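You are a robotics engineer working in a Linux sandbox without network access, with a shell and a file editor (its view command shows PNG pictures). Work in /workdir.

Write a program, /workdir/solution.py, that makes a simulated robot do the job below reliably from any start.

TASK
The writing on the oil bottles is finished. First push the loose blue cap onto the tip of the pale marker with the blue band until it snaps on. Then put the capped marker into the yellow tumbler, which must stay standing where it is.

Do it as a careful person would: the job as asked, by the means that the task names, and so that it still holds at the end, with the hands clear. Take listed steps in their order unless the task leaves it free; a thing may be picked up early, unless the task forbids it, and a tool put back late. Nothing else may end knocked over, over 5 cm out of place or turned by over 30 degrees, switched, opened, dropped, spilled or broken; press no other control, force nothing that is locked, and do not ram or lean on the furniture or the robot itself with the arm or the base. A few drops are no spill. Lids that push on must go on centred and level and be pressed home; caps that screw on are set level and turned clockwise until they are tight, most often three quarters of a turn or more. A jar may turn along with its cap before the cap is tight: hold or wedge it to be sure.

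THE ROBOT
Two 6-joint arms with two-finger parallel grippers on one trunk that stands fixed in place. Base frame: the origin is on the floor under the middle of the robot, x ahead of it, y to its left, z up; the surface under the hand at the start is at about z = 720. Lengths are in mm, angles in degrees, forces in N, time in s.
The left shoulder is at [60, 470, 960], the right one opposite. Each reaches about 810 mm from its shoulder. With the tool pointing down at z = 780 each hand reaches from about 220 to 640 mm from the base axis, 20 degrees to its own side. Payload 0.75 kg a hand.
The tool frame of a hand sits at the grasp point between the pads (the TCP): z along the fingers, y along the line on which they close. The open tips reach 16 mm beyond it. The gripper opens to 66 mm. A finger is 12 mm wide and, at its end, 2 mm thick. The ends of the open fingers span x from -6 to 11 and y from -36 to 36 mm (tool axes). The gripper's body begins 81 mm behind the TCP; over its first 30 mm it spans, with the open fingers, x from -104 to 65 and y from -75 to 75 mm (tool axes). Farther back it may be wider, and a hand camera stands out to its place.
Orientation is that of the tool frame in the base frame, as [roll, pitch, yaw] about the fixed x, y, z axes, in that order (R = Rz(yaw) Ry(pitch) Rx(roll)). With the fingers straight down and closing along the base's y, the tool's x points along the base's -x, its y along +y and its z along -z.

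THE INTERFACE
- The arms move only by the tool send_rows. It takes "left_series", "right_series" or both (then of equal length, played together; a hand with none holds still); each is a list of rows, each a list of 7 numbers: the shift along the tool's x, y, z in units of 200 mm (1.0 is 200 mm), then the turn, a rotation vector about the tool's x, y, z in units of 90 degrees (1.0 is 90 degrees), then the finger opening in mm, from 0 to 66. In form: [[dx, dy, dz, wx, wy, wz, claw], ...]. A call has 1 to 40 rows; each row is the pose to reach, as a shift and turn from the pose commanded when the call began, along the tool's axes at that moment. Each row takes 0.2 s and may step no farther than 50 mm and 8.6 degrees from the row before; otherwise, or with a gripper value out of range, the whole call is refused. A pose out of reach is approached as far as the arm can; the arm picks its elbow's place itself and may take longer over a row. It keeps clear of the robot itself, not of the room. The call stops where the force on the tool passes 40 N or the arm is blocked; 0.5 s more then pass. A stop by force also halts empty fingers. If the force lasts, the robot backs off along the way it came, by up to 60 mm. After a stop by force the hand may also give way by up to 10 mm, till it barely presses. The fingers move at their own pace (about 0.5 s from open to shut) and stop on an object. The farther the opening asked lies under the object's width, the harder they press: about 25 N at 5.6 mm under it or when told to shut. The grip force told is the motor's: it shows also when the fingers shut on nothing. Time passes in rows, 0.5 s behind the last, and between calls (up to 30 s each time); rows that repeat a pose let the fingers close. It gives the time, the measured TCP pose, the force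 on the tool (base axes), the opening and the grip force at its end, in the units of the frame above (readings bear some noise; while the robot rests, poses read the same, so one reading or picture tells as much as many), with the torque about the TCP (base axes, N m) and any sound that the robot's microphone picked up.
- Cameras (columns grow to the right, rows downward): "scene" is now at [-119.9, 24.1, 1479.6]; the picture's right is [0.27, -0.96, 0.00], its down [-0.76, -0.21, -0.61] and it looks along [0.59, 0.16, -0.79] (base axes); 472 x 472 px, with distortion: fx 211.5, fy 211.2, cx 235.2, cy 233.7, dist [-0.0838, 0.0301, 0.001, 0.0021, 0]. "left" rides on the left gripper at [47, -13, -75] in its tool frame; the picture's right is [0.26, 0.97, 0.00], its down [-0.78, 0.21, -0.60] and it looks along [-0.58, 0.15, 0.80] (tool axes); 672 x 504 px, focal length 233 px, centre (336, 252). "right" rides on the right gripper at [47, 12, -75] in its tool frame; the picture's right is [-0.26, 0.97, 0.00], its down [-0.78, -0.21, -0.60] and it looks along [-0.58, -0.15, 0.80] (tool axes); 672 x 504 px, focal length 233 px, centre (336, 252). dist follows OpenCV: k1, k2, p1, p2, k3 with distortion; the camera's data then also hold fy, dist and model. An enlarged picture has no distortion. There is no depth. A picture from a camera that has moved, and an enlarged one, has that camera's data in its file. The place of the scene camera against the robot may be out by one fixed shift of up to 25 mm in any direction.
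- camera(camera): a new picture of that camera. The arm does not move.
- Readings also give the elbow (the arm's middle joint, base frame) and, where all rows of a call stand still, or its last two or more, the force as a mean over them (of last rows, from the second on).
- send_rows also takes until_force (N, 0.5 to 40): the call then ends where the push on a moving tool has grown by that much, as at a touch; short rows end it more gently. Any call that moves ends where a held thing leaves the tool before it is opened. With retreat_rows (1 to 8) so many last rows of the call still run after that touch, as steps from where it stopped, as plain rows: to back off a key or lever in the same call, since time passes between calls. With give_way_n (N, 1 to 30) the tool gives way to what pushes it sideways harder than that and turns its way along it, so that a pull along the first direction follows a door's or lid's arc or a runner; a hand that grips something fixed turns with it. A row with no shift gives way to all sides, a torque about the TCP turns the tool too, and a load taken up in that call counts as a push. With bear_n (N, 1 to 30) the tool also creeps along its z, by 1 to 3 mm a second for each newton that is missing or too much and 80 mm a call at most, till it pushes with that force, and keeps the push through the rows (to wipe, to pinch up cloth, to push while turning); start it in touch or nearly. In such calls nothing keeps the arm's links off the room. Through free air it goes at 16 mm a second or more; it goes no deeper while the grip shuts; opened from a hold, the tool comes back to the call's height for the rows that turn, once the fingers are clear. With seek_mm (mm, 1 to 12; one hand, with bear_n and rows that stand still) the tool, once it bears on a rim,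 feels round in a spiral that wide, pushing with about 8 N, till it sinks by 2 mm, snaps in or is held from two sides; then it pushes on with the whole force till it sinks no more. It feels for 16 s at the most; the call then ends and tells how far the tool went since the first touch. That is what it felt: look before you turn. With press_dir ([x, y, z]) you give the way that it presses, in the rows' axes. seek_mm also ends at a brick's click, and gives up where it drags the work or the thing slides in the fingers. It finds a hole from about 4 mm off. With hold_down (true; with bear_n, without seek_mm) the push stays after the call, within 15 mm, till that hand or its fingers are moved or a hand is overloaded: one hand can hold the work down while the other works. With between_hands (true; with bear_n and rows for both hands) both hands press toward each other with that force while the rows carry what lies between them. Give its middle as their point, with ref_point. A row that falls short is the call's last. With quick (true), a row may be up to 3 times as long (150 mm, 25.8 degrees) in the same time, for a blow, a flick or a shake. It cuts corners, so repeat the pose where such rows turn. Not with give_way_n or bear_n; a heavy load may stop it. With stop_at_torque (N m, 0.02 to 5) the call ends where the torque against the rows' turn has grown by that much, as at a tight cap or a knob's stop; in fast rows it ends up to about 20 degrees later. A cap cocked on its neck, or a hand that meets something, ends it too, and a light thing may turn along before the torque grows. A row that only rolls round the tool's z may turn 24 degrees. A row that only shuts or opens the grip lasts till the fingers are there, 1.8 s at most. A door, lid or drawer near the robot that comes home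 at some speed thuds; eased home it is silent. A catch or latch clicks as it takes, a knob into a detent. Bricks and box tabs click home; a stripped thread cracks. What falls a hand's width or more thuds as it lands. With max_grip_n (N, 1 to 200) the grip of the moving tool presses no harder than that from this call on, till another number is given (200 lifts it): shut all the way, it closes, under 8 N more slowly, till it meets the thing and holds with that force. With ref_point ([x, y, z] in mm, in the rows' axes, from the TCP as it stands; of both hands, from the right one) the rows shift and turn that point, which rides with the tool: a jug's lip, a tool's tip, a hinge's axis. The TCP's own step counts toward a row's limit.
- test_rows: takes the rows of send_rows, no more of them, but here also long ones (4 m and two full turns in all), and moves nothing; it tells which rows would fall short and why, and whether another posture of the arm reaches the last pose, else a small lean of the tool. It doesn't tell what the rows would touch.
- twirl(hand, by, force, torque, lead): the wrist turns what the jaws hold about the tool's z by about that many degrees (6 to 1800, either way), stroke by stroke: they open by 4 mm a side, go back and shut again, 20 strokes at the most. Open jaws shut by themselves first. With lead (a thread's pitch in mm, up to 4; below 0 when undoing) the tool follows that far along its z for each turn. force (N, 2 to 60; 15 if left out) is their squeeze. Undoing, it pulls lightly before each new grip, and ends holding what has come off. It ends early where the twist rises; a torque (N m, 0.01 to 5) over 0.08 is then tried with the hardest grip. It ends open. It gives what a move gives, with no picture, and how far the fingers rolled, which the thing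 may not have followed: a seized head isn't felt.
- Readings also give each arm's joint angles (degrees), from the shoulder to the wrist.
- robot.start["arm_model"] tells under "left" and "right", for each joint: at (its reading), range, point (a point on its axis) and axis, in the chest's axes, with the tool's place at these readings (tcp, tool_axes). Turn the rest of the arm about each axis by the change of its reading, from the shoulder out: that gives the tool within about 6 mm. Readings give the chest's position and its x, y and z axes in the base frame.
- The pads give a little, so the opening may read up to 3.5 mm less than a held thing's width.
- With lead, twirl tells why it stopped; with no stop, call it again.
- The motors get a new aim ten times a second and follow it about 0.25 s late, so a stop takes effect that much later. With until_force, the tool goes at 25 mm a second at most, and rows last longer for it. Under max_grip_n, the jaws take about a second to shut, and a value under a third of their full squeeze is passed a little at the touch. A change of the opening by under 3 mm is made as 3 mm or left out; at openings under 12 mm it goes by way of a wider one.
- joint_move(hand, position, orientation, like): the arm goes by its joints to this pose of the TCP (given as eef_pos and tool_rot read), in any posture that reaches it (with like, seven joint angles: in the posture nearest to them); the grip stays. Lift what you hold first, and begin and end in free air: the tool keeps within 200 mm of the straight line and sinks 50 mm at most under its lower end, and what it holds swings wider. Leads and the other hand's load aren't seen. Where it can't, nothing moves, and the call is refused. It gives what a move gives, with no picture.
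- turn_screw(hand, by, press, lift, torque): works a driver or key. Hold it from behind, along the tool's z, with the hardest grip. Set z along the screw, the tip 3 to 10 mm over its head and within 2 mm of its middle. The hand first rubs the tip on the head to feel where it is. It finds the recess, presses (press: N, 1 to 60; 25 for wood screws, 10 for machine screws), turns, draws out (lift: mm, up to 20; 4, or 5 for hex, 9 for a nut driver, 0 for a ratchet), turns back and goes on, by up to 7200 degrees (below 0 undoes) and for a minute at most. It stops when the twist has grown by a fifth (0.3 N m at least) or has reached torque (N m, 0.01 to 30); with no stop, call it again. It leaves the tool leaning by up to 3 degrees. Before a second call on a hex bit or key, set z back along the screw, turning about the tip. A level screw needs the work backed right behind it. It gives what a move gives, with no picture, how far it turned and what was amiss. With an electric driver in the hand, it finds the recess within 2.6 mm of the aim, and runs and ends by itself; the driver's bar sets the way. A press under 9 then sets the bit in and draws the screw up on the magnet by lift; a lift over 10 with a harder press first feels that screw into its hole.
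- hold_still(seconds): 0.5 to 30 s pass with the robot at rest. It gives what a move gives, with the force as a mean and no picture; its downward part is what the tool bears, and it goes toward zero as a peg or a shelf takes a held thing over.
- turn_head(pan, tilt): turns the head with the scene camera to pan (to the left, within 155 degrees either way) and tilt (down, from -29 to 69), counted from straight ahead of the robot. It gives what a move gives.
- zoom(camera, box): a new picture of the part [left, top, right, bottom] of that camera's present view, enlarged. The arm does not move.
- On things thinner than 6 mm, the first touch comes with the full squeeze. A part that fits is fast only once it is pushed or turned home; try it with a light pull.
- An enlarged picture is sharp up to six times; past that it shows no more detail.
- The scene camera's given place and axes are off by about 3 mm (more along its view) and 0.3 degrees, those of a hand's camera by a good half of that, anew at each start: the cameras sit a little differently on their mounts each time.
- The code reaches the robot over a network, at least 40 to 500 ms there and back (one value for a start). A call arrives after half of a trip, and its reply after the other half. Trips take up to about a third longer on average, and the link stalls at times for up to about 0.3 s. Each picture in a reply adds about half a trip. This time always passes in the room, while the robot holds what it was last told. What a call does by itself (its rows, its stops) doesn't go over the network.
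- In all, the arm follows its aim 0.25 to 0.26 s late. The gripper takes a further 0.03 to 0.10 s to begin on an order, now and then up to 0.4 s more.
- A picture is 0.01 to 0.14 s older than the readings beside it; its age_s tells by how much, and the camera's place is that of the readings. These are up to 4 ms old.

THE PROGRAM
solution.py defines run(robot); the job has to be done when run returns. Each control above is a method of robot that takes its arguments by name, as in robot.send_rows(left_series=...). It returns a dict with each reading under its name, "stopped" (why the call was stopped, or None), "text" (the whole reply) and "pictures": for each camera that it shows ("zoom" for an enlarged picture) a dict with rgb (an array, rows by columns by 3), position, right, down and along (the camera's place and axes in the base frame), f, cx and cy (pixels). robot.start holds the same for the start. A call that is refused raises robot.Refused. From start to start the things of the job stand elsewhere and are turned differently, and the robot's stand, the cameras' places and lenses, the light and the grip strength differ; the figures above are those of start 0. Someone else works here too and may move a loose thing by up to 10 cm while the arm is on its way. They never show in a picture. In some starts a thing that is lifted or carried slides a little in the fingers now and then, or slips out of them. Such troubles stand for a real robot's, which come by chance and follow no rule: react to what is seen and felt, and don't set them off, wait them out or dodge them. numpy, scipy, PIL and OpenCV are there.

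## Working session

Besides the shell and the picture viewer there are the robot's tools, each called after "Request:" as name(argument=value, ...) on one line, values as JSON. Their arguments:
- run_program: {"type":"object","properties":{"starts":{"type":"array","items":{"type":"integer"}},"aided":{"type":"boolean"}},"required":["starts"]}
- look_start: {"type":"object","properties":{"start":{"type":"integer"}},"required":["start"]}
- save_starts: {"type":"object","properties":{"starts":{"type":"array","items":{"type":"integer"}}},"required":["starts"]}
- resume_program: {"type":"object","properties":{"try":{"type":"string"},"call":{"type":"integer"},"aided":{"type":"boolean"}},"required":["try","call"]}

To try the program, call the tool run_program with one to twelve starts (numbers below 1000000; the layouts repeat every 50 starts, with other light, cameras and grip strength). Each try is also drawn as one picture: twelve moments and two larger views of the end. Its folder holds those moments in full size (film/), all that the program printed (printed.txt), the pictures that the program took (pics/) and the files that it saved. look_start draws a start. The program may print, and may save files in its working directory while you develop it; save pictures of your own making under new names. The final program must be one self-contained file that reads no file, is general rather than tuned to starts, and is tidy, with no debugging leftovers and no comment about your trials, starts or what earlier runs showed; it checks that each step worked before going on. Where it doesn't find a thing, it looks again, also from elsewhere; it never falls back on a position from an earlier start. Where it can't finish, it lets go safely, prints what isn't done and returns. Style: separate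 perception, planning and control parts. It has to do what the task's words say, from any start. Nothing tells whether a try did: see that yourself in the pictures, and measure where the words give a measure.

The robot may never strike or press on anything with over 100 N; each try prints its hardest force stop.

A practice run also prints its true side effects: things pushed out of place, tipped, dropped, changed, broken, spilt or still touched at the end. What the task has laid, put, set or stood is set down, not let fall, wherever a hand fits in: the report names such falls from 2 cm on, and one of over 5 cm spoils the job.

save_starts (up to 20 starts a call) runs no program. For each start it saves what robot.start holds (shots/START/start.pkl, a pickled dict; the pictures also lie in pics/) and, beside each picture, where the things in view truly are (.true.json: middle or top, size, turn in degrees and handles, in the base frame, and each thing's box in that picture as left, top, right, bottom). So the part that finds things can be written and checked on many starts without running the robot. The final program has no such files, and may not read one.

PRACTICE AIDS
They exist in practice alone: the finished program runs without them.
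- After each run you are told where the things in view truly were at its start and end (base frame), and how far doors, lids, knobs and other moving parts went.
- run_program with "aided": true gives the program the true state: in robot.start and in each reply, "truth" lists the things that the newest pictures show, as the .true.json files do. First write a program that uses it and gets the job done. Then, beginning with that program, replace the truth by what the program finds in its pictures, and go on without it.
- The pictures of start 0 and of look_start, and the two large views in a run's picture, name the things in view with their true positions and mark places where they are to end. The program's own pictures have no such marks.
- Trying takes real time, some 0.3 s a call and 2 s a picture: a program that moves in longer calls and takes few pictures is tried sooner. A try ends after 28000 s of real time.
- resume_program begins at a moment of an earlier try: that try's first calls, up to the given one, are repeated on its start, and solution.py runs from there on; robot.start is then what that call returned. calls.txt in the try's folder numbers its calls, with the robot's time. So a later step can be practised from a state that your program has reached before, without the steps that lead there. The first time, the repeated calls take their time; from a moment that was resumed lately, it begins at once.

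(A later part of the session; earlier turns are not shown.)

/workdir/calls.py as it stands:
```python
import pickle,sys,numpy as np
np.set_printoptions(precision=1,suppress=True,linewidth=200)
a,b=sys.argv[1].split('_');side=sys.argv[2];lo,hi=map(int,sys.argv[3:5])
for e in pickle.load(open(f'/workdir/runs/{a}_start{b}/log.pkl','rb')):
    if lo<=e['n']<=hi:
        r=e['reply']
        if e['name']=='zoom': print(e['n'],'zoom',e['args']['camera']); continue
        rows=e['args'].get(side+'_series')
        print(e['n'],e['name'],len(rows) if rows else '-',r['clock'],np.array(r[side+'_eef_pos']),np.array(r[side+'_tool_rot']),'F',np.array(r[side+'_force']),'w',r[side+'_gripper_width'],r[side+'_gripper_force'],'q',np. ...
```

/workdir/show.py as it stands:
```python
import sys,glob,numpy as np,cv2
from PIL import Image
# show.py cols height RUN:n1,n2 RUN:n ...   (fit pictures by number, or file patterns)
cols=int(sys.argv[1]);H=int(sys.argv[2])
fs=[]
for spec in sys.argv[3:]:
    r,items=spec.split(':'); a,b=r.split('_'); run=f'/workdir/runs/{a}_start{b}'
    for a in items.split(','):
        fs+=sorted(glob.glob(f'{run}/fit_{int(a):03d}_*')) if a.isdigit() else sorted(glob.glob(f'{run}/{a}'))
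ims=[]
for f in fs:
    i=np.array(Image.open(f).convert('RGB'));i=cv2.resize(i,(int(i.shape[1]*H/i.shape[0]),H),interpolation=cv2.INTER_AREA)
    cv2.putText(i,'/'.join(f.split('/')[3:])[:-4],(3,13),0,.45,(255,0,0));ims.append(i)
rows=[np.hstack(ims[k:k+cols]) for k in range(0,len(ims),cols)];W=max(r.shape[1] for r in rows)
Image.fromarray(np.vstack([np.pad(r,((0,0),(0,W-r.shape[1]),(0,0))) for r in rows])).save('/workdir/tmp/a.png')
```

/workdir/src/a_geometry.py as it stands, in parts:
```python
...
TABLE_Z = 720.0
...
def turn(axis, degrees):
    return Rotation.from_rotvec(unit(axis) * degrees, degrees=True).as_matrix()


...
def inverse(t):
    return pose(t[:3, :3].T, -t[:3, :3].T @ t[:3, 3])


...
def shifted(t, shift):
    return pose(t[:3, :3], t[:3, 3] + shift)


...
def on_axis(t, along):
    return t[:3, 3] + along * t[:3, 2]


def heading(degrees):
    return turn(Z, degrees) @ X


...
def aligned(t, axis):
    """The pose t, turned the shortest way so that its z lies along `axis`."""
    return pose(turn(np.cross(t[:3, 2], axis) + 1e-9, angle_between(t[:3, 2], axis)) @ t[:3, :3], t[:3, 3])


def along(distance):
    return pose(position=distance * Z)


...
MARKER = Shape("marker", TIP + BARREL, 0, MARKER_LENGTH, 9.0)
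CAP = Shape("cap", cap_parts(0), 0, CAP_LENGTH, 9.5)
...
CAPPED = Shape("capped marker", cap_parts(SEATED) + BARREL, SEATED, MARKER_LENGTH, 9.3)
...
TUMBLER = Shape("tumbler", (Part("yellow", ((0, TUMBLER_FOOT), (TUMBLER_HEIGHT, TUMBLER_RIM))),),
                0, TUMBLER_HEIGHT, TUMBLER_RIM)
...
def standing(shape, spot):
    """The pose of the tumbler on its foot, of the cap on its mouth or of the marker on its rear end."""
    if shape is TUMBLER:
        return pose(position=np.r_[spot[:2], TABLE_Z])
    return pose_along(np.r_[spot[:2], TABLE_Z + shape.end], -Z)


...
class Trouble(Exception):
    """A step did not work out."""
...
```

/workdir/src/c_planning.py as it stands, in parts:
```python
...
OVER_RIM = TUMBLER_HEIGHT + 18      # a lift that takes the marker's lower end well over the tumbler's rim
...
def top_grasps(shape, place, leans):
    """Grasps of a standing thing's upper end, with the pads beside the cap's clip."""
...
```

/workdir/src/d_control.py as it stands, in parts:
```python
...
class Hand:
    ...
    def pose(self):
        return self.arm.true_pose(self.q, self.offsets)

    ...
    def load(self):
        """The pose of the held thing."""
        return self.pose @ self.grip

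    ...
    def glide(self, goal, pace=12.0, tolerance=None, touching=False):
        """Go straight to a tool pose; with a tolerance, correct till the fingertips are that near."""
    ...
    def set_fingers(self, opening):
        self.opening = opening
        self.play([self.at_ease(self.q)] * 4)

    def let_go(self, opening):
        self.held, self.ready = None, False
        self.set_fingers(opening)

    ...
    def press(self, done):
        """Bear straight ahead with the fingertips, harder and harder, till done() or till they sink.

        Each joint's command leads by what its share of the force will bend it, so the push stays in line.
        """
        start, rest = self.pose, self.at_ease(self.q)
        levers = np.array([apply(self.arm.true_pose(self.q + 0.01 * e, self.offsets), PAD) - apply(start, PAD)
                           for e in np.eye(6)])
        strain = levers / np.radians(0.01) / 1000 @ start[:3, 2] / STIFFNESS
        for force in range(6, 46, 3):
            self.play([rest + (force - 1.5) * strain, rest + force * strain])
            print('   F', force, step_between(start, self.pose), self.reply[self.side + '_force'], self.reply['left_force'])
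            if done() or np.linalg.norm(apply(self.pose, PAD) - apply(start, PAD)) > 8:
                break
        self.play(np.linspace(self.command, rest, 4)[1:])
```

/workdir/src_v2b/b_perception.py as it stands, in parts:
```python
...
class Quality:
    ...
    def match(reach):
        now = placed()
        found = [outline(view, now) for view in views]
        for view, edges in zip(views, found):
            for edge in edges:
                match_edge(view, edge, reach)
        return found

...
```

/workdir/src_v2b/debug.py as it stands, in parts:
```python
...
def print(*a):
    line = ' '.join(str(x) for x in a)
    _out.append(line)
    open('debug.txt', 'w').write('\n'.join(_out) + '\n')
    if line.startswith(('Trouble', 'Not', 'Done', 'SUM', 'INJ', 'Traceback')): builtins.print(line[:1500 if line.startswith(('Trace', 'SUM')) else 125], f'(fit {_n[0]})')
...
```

View /workdir/runs/018_start58/film.png

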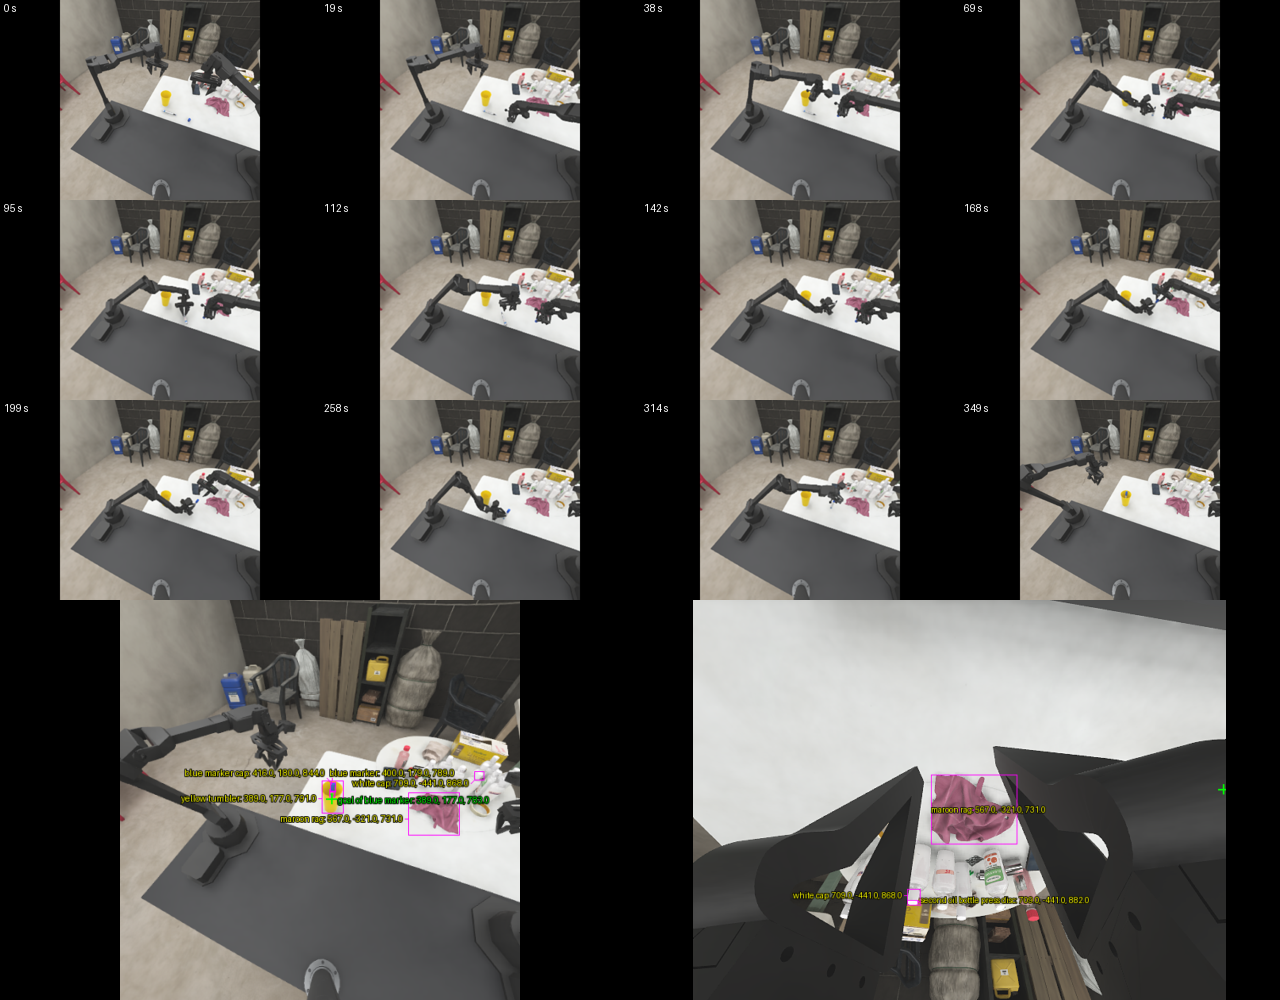

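```bash
cd /workdir && python show.py 1 330 018_58:27,28,35 && grep -E "^(fetch|  move|stand|stow|  rear)" runs/018_start16/debug.txt runs/018_start66/debug.txt runs/018_start56/debug.txt | cut -c1-170; python calls.py 018_58 right 100 122; python calls.py 018_58 left 100 122
```

```text
runs/018_start16/debug.txt:fetch cap cost 0.0
runs/018_start16/debug.txt:fetch marker cost 5.6
runs/018_start16/debug.txt:  move cost 4.4 left
runs/018_start16/debug.txt:  move cost 1.2 right
runs/018_start16/debug.txt:fetch marker cost 0.1
runs/018_start16/debug.txt:fetch cap cost 0.4
runs/018_start16/debug.txt:stand [354.9 -62.4 720. ] [ -0.    8.  -56.7]
runs/018_start16/debug.txt:  rear [352.7 -54.5 734.5] [ -1.1   9.1 -56.6]
runs/018_start16/debug.txt:  rear [353.2 -63.2 719.7] [ -0.1   8.3 -56.7]
runs/018_start16/debug.txt:  rear [353.  -62.4 719.8] [ -0.3   8.7 -56.6]
runs/018_start16/debug.txt:  rear [352.9 -63.  720.7] [ -0.2   8.6 -56.7]
runs/018_start16/debug.txt:  rear [353.1 -61.8 748.6] [ -0.    0.9 -57.3]
runs/018_start16/debug.txt:fetch capped marker cost 0.3
runs/018_start16/debug.txt:stow [ -6.9   4.  -56.7] [ 19.2 -10.1 -53. ] gap 17.567031452820007
runs/018_start16/debug.txt:  rear [492.2 116.2 887.6] [ -6.9   4.6 -56.7]
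runs/018_start16/debug.txt:  rear [491.1 114.6 790.6] [ -7.    3.9 -56.7]
runs/018_start66/debug.txt:fetch cap cost 0.0
runs/018_start66/debug.txt:fetch marker cost 7.9
runs/018_start66/debug.txt:  move cost 4.3 left
runs/018_start66/debug.txt:  move cost 1.2 right
runs/018_start66/debug.txt:fetch marker cost 1.2
runs/018_start66/debug.txt:fetch cap cost 0.4
runs/018_start66/debug.txt:stand [351.3 -86.9 720. ] [ -5.6   5.6 -56.7]
runs/018_start66/debug.txt:  rear [352.9 -82.1 735.7] [ -5.6   7.2 -56.6]
runs/018_start66/debug.txt:  rear [352.2 -87.1 720.7] [ -6.    6.3 -56.6]
runs/018_start66/debug.txt:  rear [352.2 -86.3 720.7] [ -6.3   6.8 -56.5]
runs/018_start66/debug.txt:  rear [352.4 -86.5 721.3] [ -6.6   6.5 -56.5]
runs/018_start66/debug.txt:  rear [350.9 -85.9 748.7] [ -0.1   0.2 -57.3]
runs/018_start66/debug.txt:fetch capped marker cost 0.3
runs/018_start66/debug.txt:stow [  0.    0.  -57.3] [ 27.5  -8.3 -49.6] gap 16.497712972585365
runs/018_start66/debug.txt:  rear [493.1  86.4 890.7] [  0.5  -0.2 -57.3]
runs/018_start66/debug.txt:  rear [494.2  86.9 790.8] [ -0.2  -0.1 -57.3]
runs/018_start56/debug.txt:fetch cap cost 0.0
runs/018_start56/debug.txt:fetch marker cost inf
runs/018_start56/debug.txt:  move cost 1.1 left
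runs/018_start56/debug.txt:  move cost 5.4 right
runs/018_start56/debug.txt:  rear [359.  129.3 759.7] [-0.6 57.3  1. ]
runs/018_start56/debug.txt:fetch marker cost 1.3
runs/018_start56/debug.txt:stand [353.5 -25.5 720. ] [ -5.6   5.6 -56.7]
runs/018_start56/debug.txt:  rear [349.6 -31.8 741.7] [ -4.9   4.8 -56.9]
runs/018_start56/debug.txt:  rear [349.2 -26.8 720.3] [ -6.    6.  -56.7]
runs/018_start56/debug.txt:  rear [349.1 -26.9 720.1] [ -6.1   6.1 -56.7]
runs/018_start56/debug.txt:  rear [349.4 -26.5 720.8] [ -6.6   6.  -56.6]
runs/018_start56/debug.txt:  rear [352.9  21.7 749.1] [  1.    1.  -57.3]
runs/018_start56/debug.txt:fetch capped marker cost 0.0
runs/018_start56/debug.txt:stow [  4.   -6.9 -56.7] [ 14.9 -21.8 -50.8] gap 10.013986087835683
runs/018_start56/debug.txt:  rear [503.3  32.4 886.2] [  4.   -7.1 -56.7]
runs/018_start56/debug.txt:  rear [501.9  26.6 793.5] [  3.9  -7.4 -56.7]
100 zoom right
101 send_rows 6 175.6 [423.  -91.  893.5] [173.   -2.5 157.2] F [ 1.4  0.2 -0.7] w 0.0 21.0 q [44.3 34.  72.2  5.5 68.3 65.4] 
102 send_rows 5 177.5 [422.7 -89.4 885.6] [172.9  -2.5 157.2] F [-2.7 -1.8 -1.3] w 0.0 21.0 q [44.4 34.7 72.6  5.5 67.3 65.5] 
103 send_rows 4 179.2 [423.5 -88.5 886.9] [172.5  -2.4 157.2] F [ 5.2  2.4 -3.1] w 0.0 21.4 q [44.4 34.5 72.6  5.6 66.9 65.5] 
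104 send_rows 4 180.8 [421.6 -89.4 885.7] [172.8  -2.8 157.1] F [-2.4 -1.5 -2.6] w 0.0 20.9 q [44.4 34.5 72.9  5.8 67.1 65.5] 
105 send_rows 4 182.4 [421.6 -89.8 885.6] [172.9  -2.7 157.1] F [-0.8 -1.8 -3.4] w 0.0 21.6 q [44.4 34.5 72.9  5.7 67.1 65.4] 
106 send_rows 5 184.2 [423.6 -87.6 883.8] [172.3  -2.3 157.1] F [6.9 5.3 0. ] w 0.0 20.6 q [44.5 34.7 72.9  5.6 66.2 65.5] 
107 send_rows 2 185.5 [422.1 -89.  880.2] [172.6  -2.4 157.1] F [4.6 2.7 1.7] w 0.0 20.9 q [44.5 34.7 73.6  5.6 65.8 65.5] 
108 send_rows 2 186.7 [421.7 -88.9 879.9] [172.6  -2.4 157.1] F [2.5 2.7 3.2] w 0.0 20.6 q [44.6 34.8 73.6  5.6 65.8 65.6] 
109 send_rows 2 187.9 [420.5 -89.  878.5] [172.9  -2.5 157.1] F [-4.4 -4.7  6.1] w 0.0 20.6 q [44.7 34.9 73.7  5.5 65.9 65.6] 
110 send_rows 2 189.2 [419.6 -89.8 876.6] [173.1  -2.7 157.1] F [ 7.6  6.3 11.6] w 0.0 20.8 q [44.7 34.9 74.   5.6 65.9 65.6] 
111 send_rows 3 190.6 [422.1 -87.7 880.6] [172.6  -2.4 157.1] F [-7.7 -6.4 -6.9] w 0.0 21.6 q [44.6 34.9 73.2  5.6 66.  65.6] 
112 send_rows 7 192.8 [422.  -92.5 911.6] [172.6  -2.5 157.1] F [4.8 4.8 0.6] w 0.0 20.8 q [44.2 32.4 71.5  5.6 70.4 65.6] 
113 hold_still - 194.2 [422.  -92.5 911.7] [172.5  -2.5 157.1] F [ 3.9  4.  -0.6] w 0.0 20.5 q [44.2 32.4 71.5  5.6 70.3 65.6] 
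114 send_rows 4 195.9 [422.6 -91.8 912.2] [172.3  -2.4 157.1] F [8.1 7.9 1.9] w 30.0 0.1 q [44.2 32.4 71.5  5.6 70.1 65.6] 
115 send_rows 5 197.7 [423.1 -91.1 934. ] [172.1  -2.4 157.3] F [6.9 6.5 2.4] w 30.0 0.1 q [44.2 31.5 68.8  5.5 73.5 65.7] 
116 hold_still - 199.1 [423.1 -91.1 933.9] [172.1  -2.3 157.3] F [6.5 6.6 2.4] w 30.0 0.0 q [44.2 31.4 68.8  5.5 73.4 65.7] 
117 send_rows - 200.9 [423.  -91.1 933.9] [172.1  -2.3 157.3] F [6.2 6.  1.3] w 30.0 0.0 q [44.2 31.4 68.8  5.5 73.4 65.7] 
118 zoom left
119 zoom scene
120 send_rows 16 206.9 [ 291.1 -374.5 1014.9] [-179.8    1.2 -157.7] F [-1.8 -1.4 -3.9] w 30.0 0.1 q [ 22.6 -20.7 119.7  -0.2  79.8   0.3] 
121 send_rows - 217.4 [ 291.7 -374.3 1015.7] [-179.8    1.4 -157.7] F [3.5 0.6 1.2] w 30.0 0.0 q [ 22.6 -20.7 119.6  -0.2  79.8   0.3] 
122 send_rows - 223.1 [ 291.6 -374.3 1015.6] [-179.8    1.4 -157.7] F [1.4 1.2 0.9] w 30.0 0.1 q [ 22.6 -20.7 119.6  -0.2  79.8   0.3] 
100 zoom right
101 send_rows - 175.6 [425.5 -56.  782.9] [176.3  74.3 135.1] F [-1.1  0.1 -0.7] w 16.2 30.1 q [  61.1   55.6   88.6 -150.2   41.5  161.4] 
102 send_rows - 177.5 [425.5 -56.  782.9] [176.3  74.3 135.1] F [-0.3 -0.3 -0.6] w 16.2 30.0 q [  61.1   55.6   88.6 -150.2   41.5  161.4] 
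103 send_rows - 179.2 [425.5 -56.  783. ] [176.3  74.3 135.1] F [-0.5 -0.3 -0.1] w 16.2 30.2 q [  61.1   55.6   88.6 -150.2   41.5  161.4] 
104 send_rows - 180.8 [425.5 -56.1 783. ] [176.3  74.3 135.1] F [ 0.6 -0.1 -0.6] w 16.2 29.7 q [  61.1   55.6   88.6 -150.2   41.5  161.4] 
105 send_rows - 182.4 [425.5 -56.1 783. ] [176.3  74.3 135. ] F [-0.3  0.4 -0.3] w 16.2 29.8 q [  61.1   55.6   88.6 -150.2   41.5  161.4] 
106 send_rows - 184.2 [425.5 -56.1 783. ] [176.3  74.3 135. ] F [0.6 0.8 0. ] w 16.2 30.2 q [  61.1   55.6   88.6 -150.2   41.5  161.4] 
107 send_rows - 185.5 [425.5 -56.1 783. ] [176.3  74.3 135. ] F [ 1.2  0.4 -0.3] w 16.2 29.8 q [  61.1   55.6   88.6 -150.2   41.5  161.4] 
108 send_rows - 186.7 [425.5 -56.1 783. ] [176.3  74.3 135. ] F [-0.3 -0.2  0.1] w 16.2 29.7 q [  61.1   55.6   88.6 -150.2   41.5  161.4] 
109 send_rows - 187.9 [425.5 -56.1 782.9] [176.3  74.2 135. ] F [-0.5  0.  -1. ] w 16.2 30.3 q [  61.1   55.6   88.6 -150.2   41.5  161.4] 
110 send_rows - 189.2 [424.7 -55.8 781.2] [175.9  73.9 134.5] F [ 0.8 -0.4  0.7] w 16.2 29.8 q [  61.1   55.6   88.7 -150.2   41.2  161.2] 
111 send_rows - 190.6 [424.7 -55.8 781.3] [175.9  73.9 134.5] F [ 0.5 -0.9 -0.1] w 16.2 29.8 q [  61.1   55.6   88.7 -150.2   41.2  161.2] 
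112 send_rows - 192.8 [424.8 -55.8 781.5] [175.9  73.9 134.5] F [-0.1 -0.4  0.3] w 16.2 29.0 q [  61.1   55.6   88.7 -150.2   41.2  161.2] 
113 hold_still - 194.2 [424.9 -55.9 781.6] [175.9  74.  134.5] F [ 0.4 -0.1 -0.4] w 16.2 30.6 q [  61.1   55.6   88.7 -150.2   41.3  161.2] 
114 send_rows - 195.9 [424.9 -56.1 781.7] [175.9  74.  134.5] F [-0.4  0.2 -0.3] w 16.2 29.8 q [  61.1   55.6   88.7 -150.2   41.3  161.2] 
115 send_rows - 197.7 [425.  -56.1 781.8] [175.9  74.  134.5] F [ 0.1 -1.1 -0.3] w 16.2 29.9 q [  61.1   55.6   88.7 -150.2   41.3  161.2] 
116 hold_still - 199.1 [425.  -56.1 781.9] [175.9  74.  134.5] F [-0.6  0.2 -0.2] w 16.2 29.8 q [  61.1   55.6   88.7 -150.2   41.3  161.2] 
117 send_rows 5 200.9 [425.2 -56.8 801.7] [177.3  73.8 136. ] F [ 3.3 -5.6 -3. ] w 16.2 30.4 q [  61.1   52.5   89.9 -149.1   39.5  160.1] 
118 zoom left
119 zoom scene
120 send_rows - 206.9 [424.4 -57.7 802.1] [176.8  73.9 135.2] F [ 2.5 -2.7 -2.8] w 16.2 29.8 q [  61.1   52.5   90.  -149.6   39.5  160.3] 
121 send_rows 40 217.4 [245.4  23.  861. ] [-154.8   31.3  118.9] F [  7.2 -14.   -7.5] w 16.2 30.0 q [ 56.5  21.7 110.5  58.6  32.8 -58.6] 
122 send_rows 24 223.1 [316.5  -7.2 809.8] [-156.3   72.6  129.2] F [ 0.4  1.3 -2. ] w 16.2 29.8 q [  54.4   42.1  115.8  154.6   53.8 -163.2] 
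```

View /workdir/tmp/a.png

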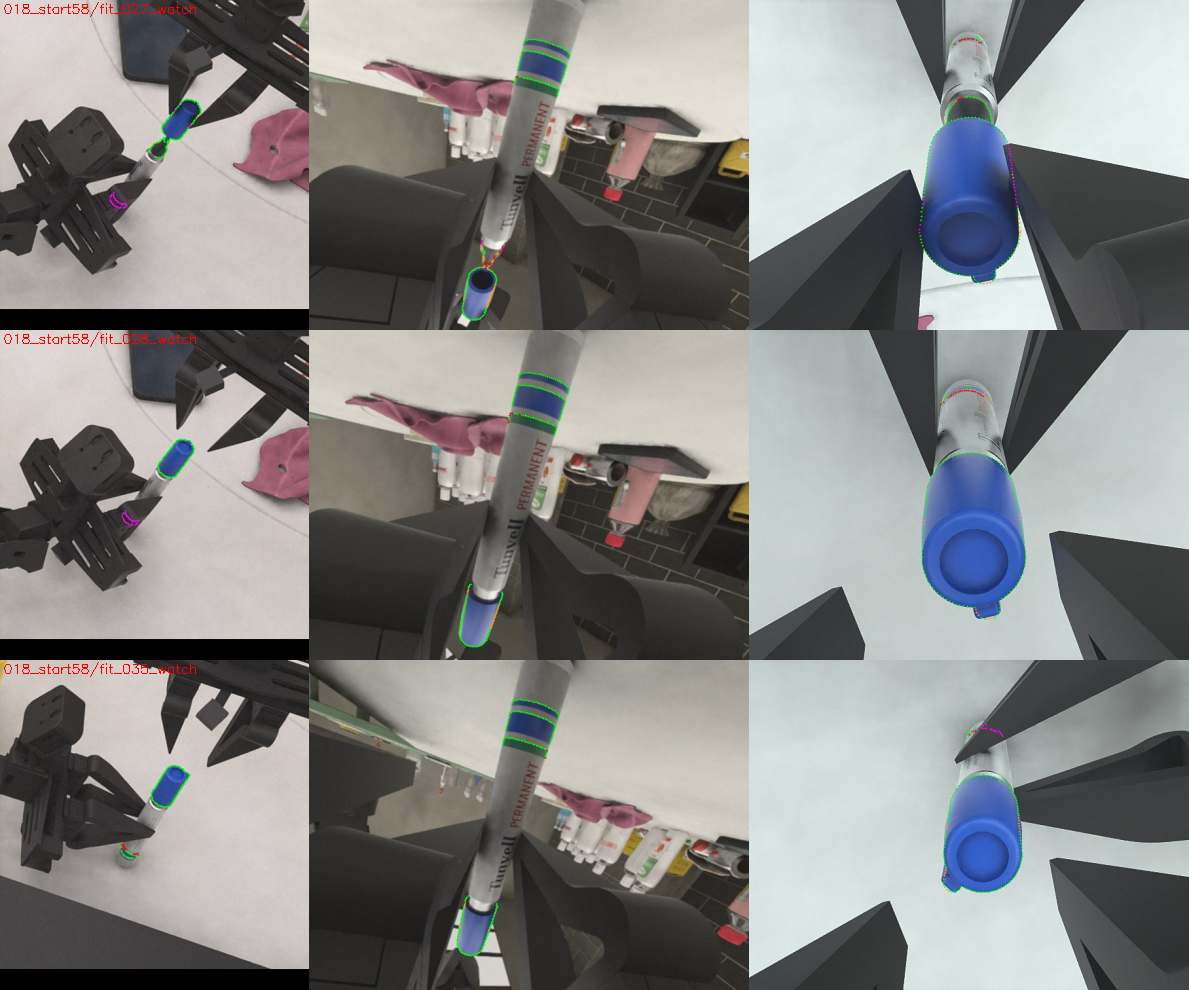

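```bash
cd /workdir && python - <<'E'
import glob,re,numpy as np
for d in sorted(glob.glob('runs/01[678]_*')):
    t=open(d+'/debug.txt').read().split('\n')
    out=[]
    for l in t:
        m=re.match(r'  grip (\w+) \[(.*?)\]',l)
        if m:
            v=np.array(m.group(2).split(),float)
            if np.abs(v[:5]).max()>4.5: out.append((m.group(1),v[:5].tolist()))
    tr=[l[9:60] for l in t if l.startswith('Trouble')]
    print(d,out[:4],tr[:3])
E
ls runs/018_start55; cat runs/018_start55/printed.txt; head -30 runs/018_start55/calls.txt
```

```text
runs/016_start0 [] []
runs/016_start3 [] []
runs/016_start4 [] []
runs/016_start8 [] []
runs/017_start50 [] []
runs/017_start51 [] []
runs/017_start52 [] []
runs/017_start53 [('left', [5.6, 0.0, 0.5, -0.2, -6.6])] []
runs/017_start54 [] []
runs/017_start55 [] ['the capped marker is not seen in the left hand', 'the capped marker is not seen where it should be', 'the capped marker is not seen in the left hand']
runs/017_start56 [] ['the marker is not seen in the left hand', 'the marker is not seen in the left hand', 'the marker is not seen in the left hand']
runs/017_start57 [] []
runs/017_start58 [('left', [5.2, -0.7, 4.4, -0.6, -5.7])] ['there is no place to stand the marker']
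runs/017_start59 [] []
runs/017_start60 [] []
runs/017_start61 [] []
runs/018_start100 [] []
runs/018_start16 [] []
runs/018_start55 [] []
runs/018_start56 [] []
runs/018_start58 [('left', [8.4, -0.7, 3.7, -0.5, -11.2]), ('left', [2.8, 0.7, 0.4, 0.6, -4.9]), ('left', [3.9, 1.2, 6.3, 0.1, -0.5])] ['there is no place to stand the marker', 'the cap did not snap on', 'there is no clear way for the left hand']
runs/018_start62 [] []
runs/018_start63 [] []
runs/018_start64 [('left', [1.2, 5.1, -0.9, 0.8, -0.1])] []
runs/018_start65 [] []
runs/018_start66 [('left', [4.0, -1.2, 1.9, -1.1, -4.7])] []
runs/018_start67 [('left', [5.0, 0.4, 0.6, -0.2, -5.8]), ('left', [-1.7, -0.4, 16.3, -0.1, 0.3]), ('left', [1.4, 0.0, 4.9, -0.1, -0.3])] []
runs/018_start68 [] []
calls.txt
debug.txt
film
film.png
fit_001_gauge.jpg
fit_002_confirm.jpg
fit_003_confirm.jpg
fit_004_sight.jpg
fit_005_sight.jpg
fit_006_find_grip.jpg
fit_007_confirm.jpg
fit_008_confirm.jpg
fit_009_sight.jpg
fit_010_sight.jpg
fit_011_find_grip.jpg
fit_012_find_grip.jpg
fit_013_watch.jpg
fit_014_find_grip.jpg
fit_015_watch.jpg
fit_016_watch.jpg
fit_017_watch.jpg
fit_018_find_grip.jpg
fit_019_watch.jpg
fit_020_confirm.jpg
fit_021_confirm.jpg
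fit_022_sight.jpg
fit_023_sight.jpg
fit_024_find_grip.jpg
fit_025_confirm.jpg
fit_026_find_grip.jpg
fit_027_watch.jpg
fit_028_watch.jpg
fit_029_confirm.jpg
log.pkl
pics
printed.txt
solution.py
start.pkl
Done: the capped marker stands in the tumbler. (fit 29)
SUM force ['24'] [' snap'] worst [(0.68, (28, 'watch')), (0.76, (16, 'watch'))] ['blue 439.'] (fit 29)
1 1.0 s joint_move
2 1.8 s joint_move
3 1.9 s zoom
4 2.0 s zoom
5 2.2 s zoom
6 3.0 s zoom
7 3.4 s zoom
8 3.5 s zoom
9 3.7 s zoom
10 4.0 s zoom
11 8.3 s send_rows
12 8.4 s zoom
13 8.6 s zoom
14 8.7 s zoom
15 8.9 s zoom
16 9.1 s zoom
17 11.8 s send_rows
18 11.9 s zoom
19 14.1 s send_rows
20 15.5 s send_rows
21 16.9 s send_rows
22 18.2 s send_rows
23 19.9 s send_rows
24 21.3 s send_rows
25 23.3 s send_rows
26 23.4 s zoom
27 26.1 s send_rows
28 29.9 s send_rows
29 29.9 s zoom
30 30.1 s zoom
```

```bash
cd /workdir && sed -i 's/apply(start, PAD)) > 8:/apply(start, PAD)) > 10:/' src/d_control.py && cat > src/faults.py <<'E'

# ---- fault injection, development only
_F = set()
_count = {}
def once(name, nth=1):
    if name not in _F: return False
    _count[name] = _count.get(name, 0) + 1
    return _count[name] == nth
def drop(hand, name):
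    print('INJ', name, 'at', on_axis(hand.load, hand.held.middle), hand.load[:3, 2])
    hand.set_fingers(45.0); hand.set_fingers(0)
def wrap(cls, name):
    def deco(f):
        old = getattr(cls, name)
        setattr(cls, name, lambda self, *a, **k: f(old, self, *a, **k))
    return deco
def about(hand, axis, deg):
    c = hand.load[:3, 3] if hand.held is CAP else on_axis(hand.load, 130)
    return pose(position=c) @ pose(turn(axis, deg)) @ pose(position=-c) @ hand.pose
_rng = np.random.default_rng(0)
_fake = [0]
@wrap(Job, 'pick')
def _pick(old, self, hand, shape, grasp):
    for tag, s in (('cap', CAP), ('marker', MARKER), ('capped', CAPPED)):
        if shape is s:
            for when in (0, 1, 2):
                if once(f'move{tag}{when}'):
                    d = heading(_rng.uniform(0, 360)) * _rng.uniform(30, 90)
                    if s is not CAP: d[0] = -abs(d[0]) * 0.5
                    print('INJ move', tag, when, d)
                    self.table.places[shape] = shifted(self.table.places[shape], d)
                    _fake[0] = when
    old(self, hand, shape, grasp)
    if shape is CAP and once('dropcap'):
        hand.glide(shifted(about(hand, X, -50), 15 * Z)); drop(hand, 'dropcap')
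    if shape is CAP and once('mouthup'):
        # lay it down, take it leaning the other way, stand it on its top
        global TAKEN_STANDING
        keep, TAKEN_STANDING = TAKEN_STANDING, ()
        _once = self.spots
        print('INJ mouthup')
        g = [g for g in top_grasps(CAP, standing(CAP, [0, 0]), {45: 0, -45: 0})]
        TAKEN_STANDING = keep
    if shape is MARKER and once('dropmarker'):
        hand.glide(shifted(hand.pose, 20 * Z)); drop(hand, 'dropmarker')
    if shape is CAPPED and once('dropcapped'):
        hand.glide(about(hand, X, 12)); drop(hand, 'dropcapped')
@wrap(Job, 'confirm')
def _confirm(old, self, shape):
    if _fake[0] and shape is not TUMBLER: return True
    return old(self, shape)
@wrap(Job, 'sight')
def _sight(old, self, hand, shape, *a, **k):
    if _fake[0]:
        _fake[0] -= 1
        return
    return old(self, hand, shape, *a, **k)
@wrap(Job, 'go_over_marker')
def _over(old, self, grip, height):
    old(self, grip, height)
    if self.right.held and once('dropcaphigh'): drop(self.right, 'dropcaphigh')
@wrap(Job, 'stand_marker')
def _stand(old, self):
    old(self)
    if once('dropupright'):
        self.left.glide(shifted(self.left.pose, 8 * Z)); drop(self.left, 'dropupright')
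    if once('standbare'):
        h = self.left
        h.glide(shifted(h.pose, 10 * Z))
        place = standing(MARKER, on_axis(h.load, 130))
        h.glide(shifted(aligned(h.load, -Z), [0, 0, 0]) @ inverse(h.grip), tolerance=1)
        h.glide(shifted(h.pose, (TABLE_Z + 1 - on_axis(h.load, 130)[2]) * Z), pace=3, touching=True)
        h.let_go(40.0); h.glide(shifted(h.pose @ along(-40), 25 * Z))
        print('INJ standbare')
        raise Trouble('injected')
@wrap(Job, 'slip_cap_on')
def _slip(old, self):
    if 'giveup' in _F: raise Trouble('injected')
    old(self)
    if once('droploose'):
        self.right.glide(self.right.pose @ along(-40))
        self.left.glide(shifted(about(self.left, Y, -10), 10 * Z)); drop(self.left, 'droploose')
@wrap(Job, 'press_cap_home')
def _press_home(old, self):
    old(self)
    if once('topple'):
        self.left.glide(about(self.left, Y, -12)); drop(self.left, 'topple')
@wrap(Hand, 'note')
def _note(old, self, reply):
    old(self, reply)
    if 'deaf' in _F: self.heard = ''
@wrap(Hand, 'press')
def _press(old, self, done):
    _count['press'] = _count.get('press', 0) + 1
    if 'weak' in _F and _count['press'] <= 2:
        print('INJ no press')
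        return
    old(self, done)
@wrap(Job, 'nearer_to_tumbler')
def _nearer(old, self):
    return self.right if 'rightstow' in _F else old(self)
@wrap(Table, 'search')
def _search(old, self, kinds, looker):
    if looker is self and 'blind' in _F and _count.get('blind', 0) < 3 and kinds:
        _count['blind'] = _count.get('blind', 0) + 1
        print('INJ blind')
        kinds = [k for k in kinds if k[0] is TUMBLER]
        old(self, kinds, looker)
        return False
    return old(self, kinds, looker)
@wrap(Job, 'bring')
def _bring(old, self, hand, plan, lift):
    if lift == OVER_RIM and once('movetumbler'):
        d = heading(_rng.uniform(0, 360)) * _rng.uniform(30, 90)
        print('INJ move tumbler', d)
        self.table.places[TUMBLER] = shifted(self.table.places[TUMBLER], d)
    place = old(self, hand, plan, lift)
    if lift == OVER_RIM and once('dropin'): drop(hand, 'dropin')
    return place
_run2 = run
def run(robot):
    global _rng
    at = np.array(robot.start['pictures']['scene']['position'])
    key = min(_FAULTS, key=lambda k: np.linalg.norm(np.array(k[1]) - at))
    _F.update(_FAULTS[key].split('+'))
    _rng = np.random.default_rng(key[0] + _SEED)
    print('INJ', key[0], sorted(_F))
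    _run2(robot)
E
cat > inject.py <<'E'
import sys,glob,pickle,subprocess,time
t={}
for a in sys.argv[1:]:
    s,f=a.split(':')
    p=sorted(glob.glob(f'/workdir/runs/*_start{s}/start.pkl'))[-1]
    t[int(s),tuple(float(v) for v in pickle.load(open(p,'rb'))['pictures']['scene']['position'])]=f
open('/workdir/tmp/inj_table.py','w').write(f'\n_FAULTS = {t!r}\n_SEED = {int(time.time())%10000}\n')
subprocess.run('bash build.sh src/debug.py tmp/inj_table.py src/faults.py',shell=True,cwd='/workdir')
print([k[0] for k in t])
E
python inject.py 50:dropcap 51:dropcaphigh 52:dropmarker 53:dropupright 54:droploose 55:topple 57:dropcapped 59:dropin 60:deaf 61:weak 62:giveup 63:blind+rightstow
```

```text
[50, 51, 52, 53, 54, 55, 57, 59, 60, 61, 62, 63]
```

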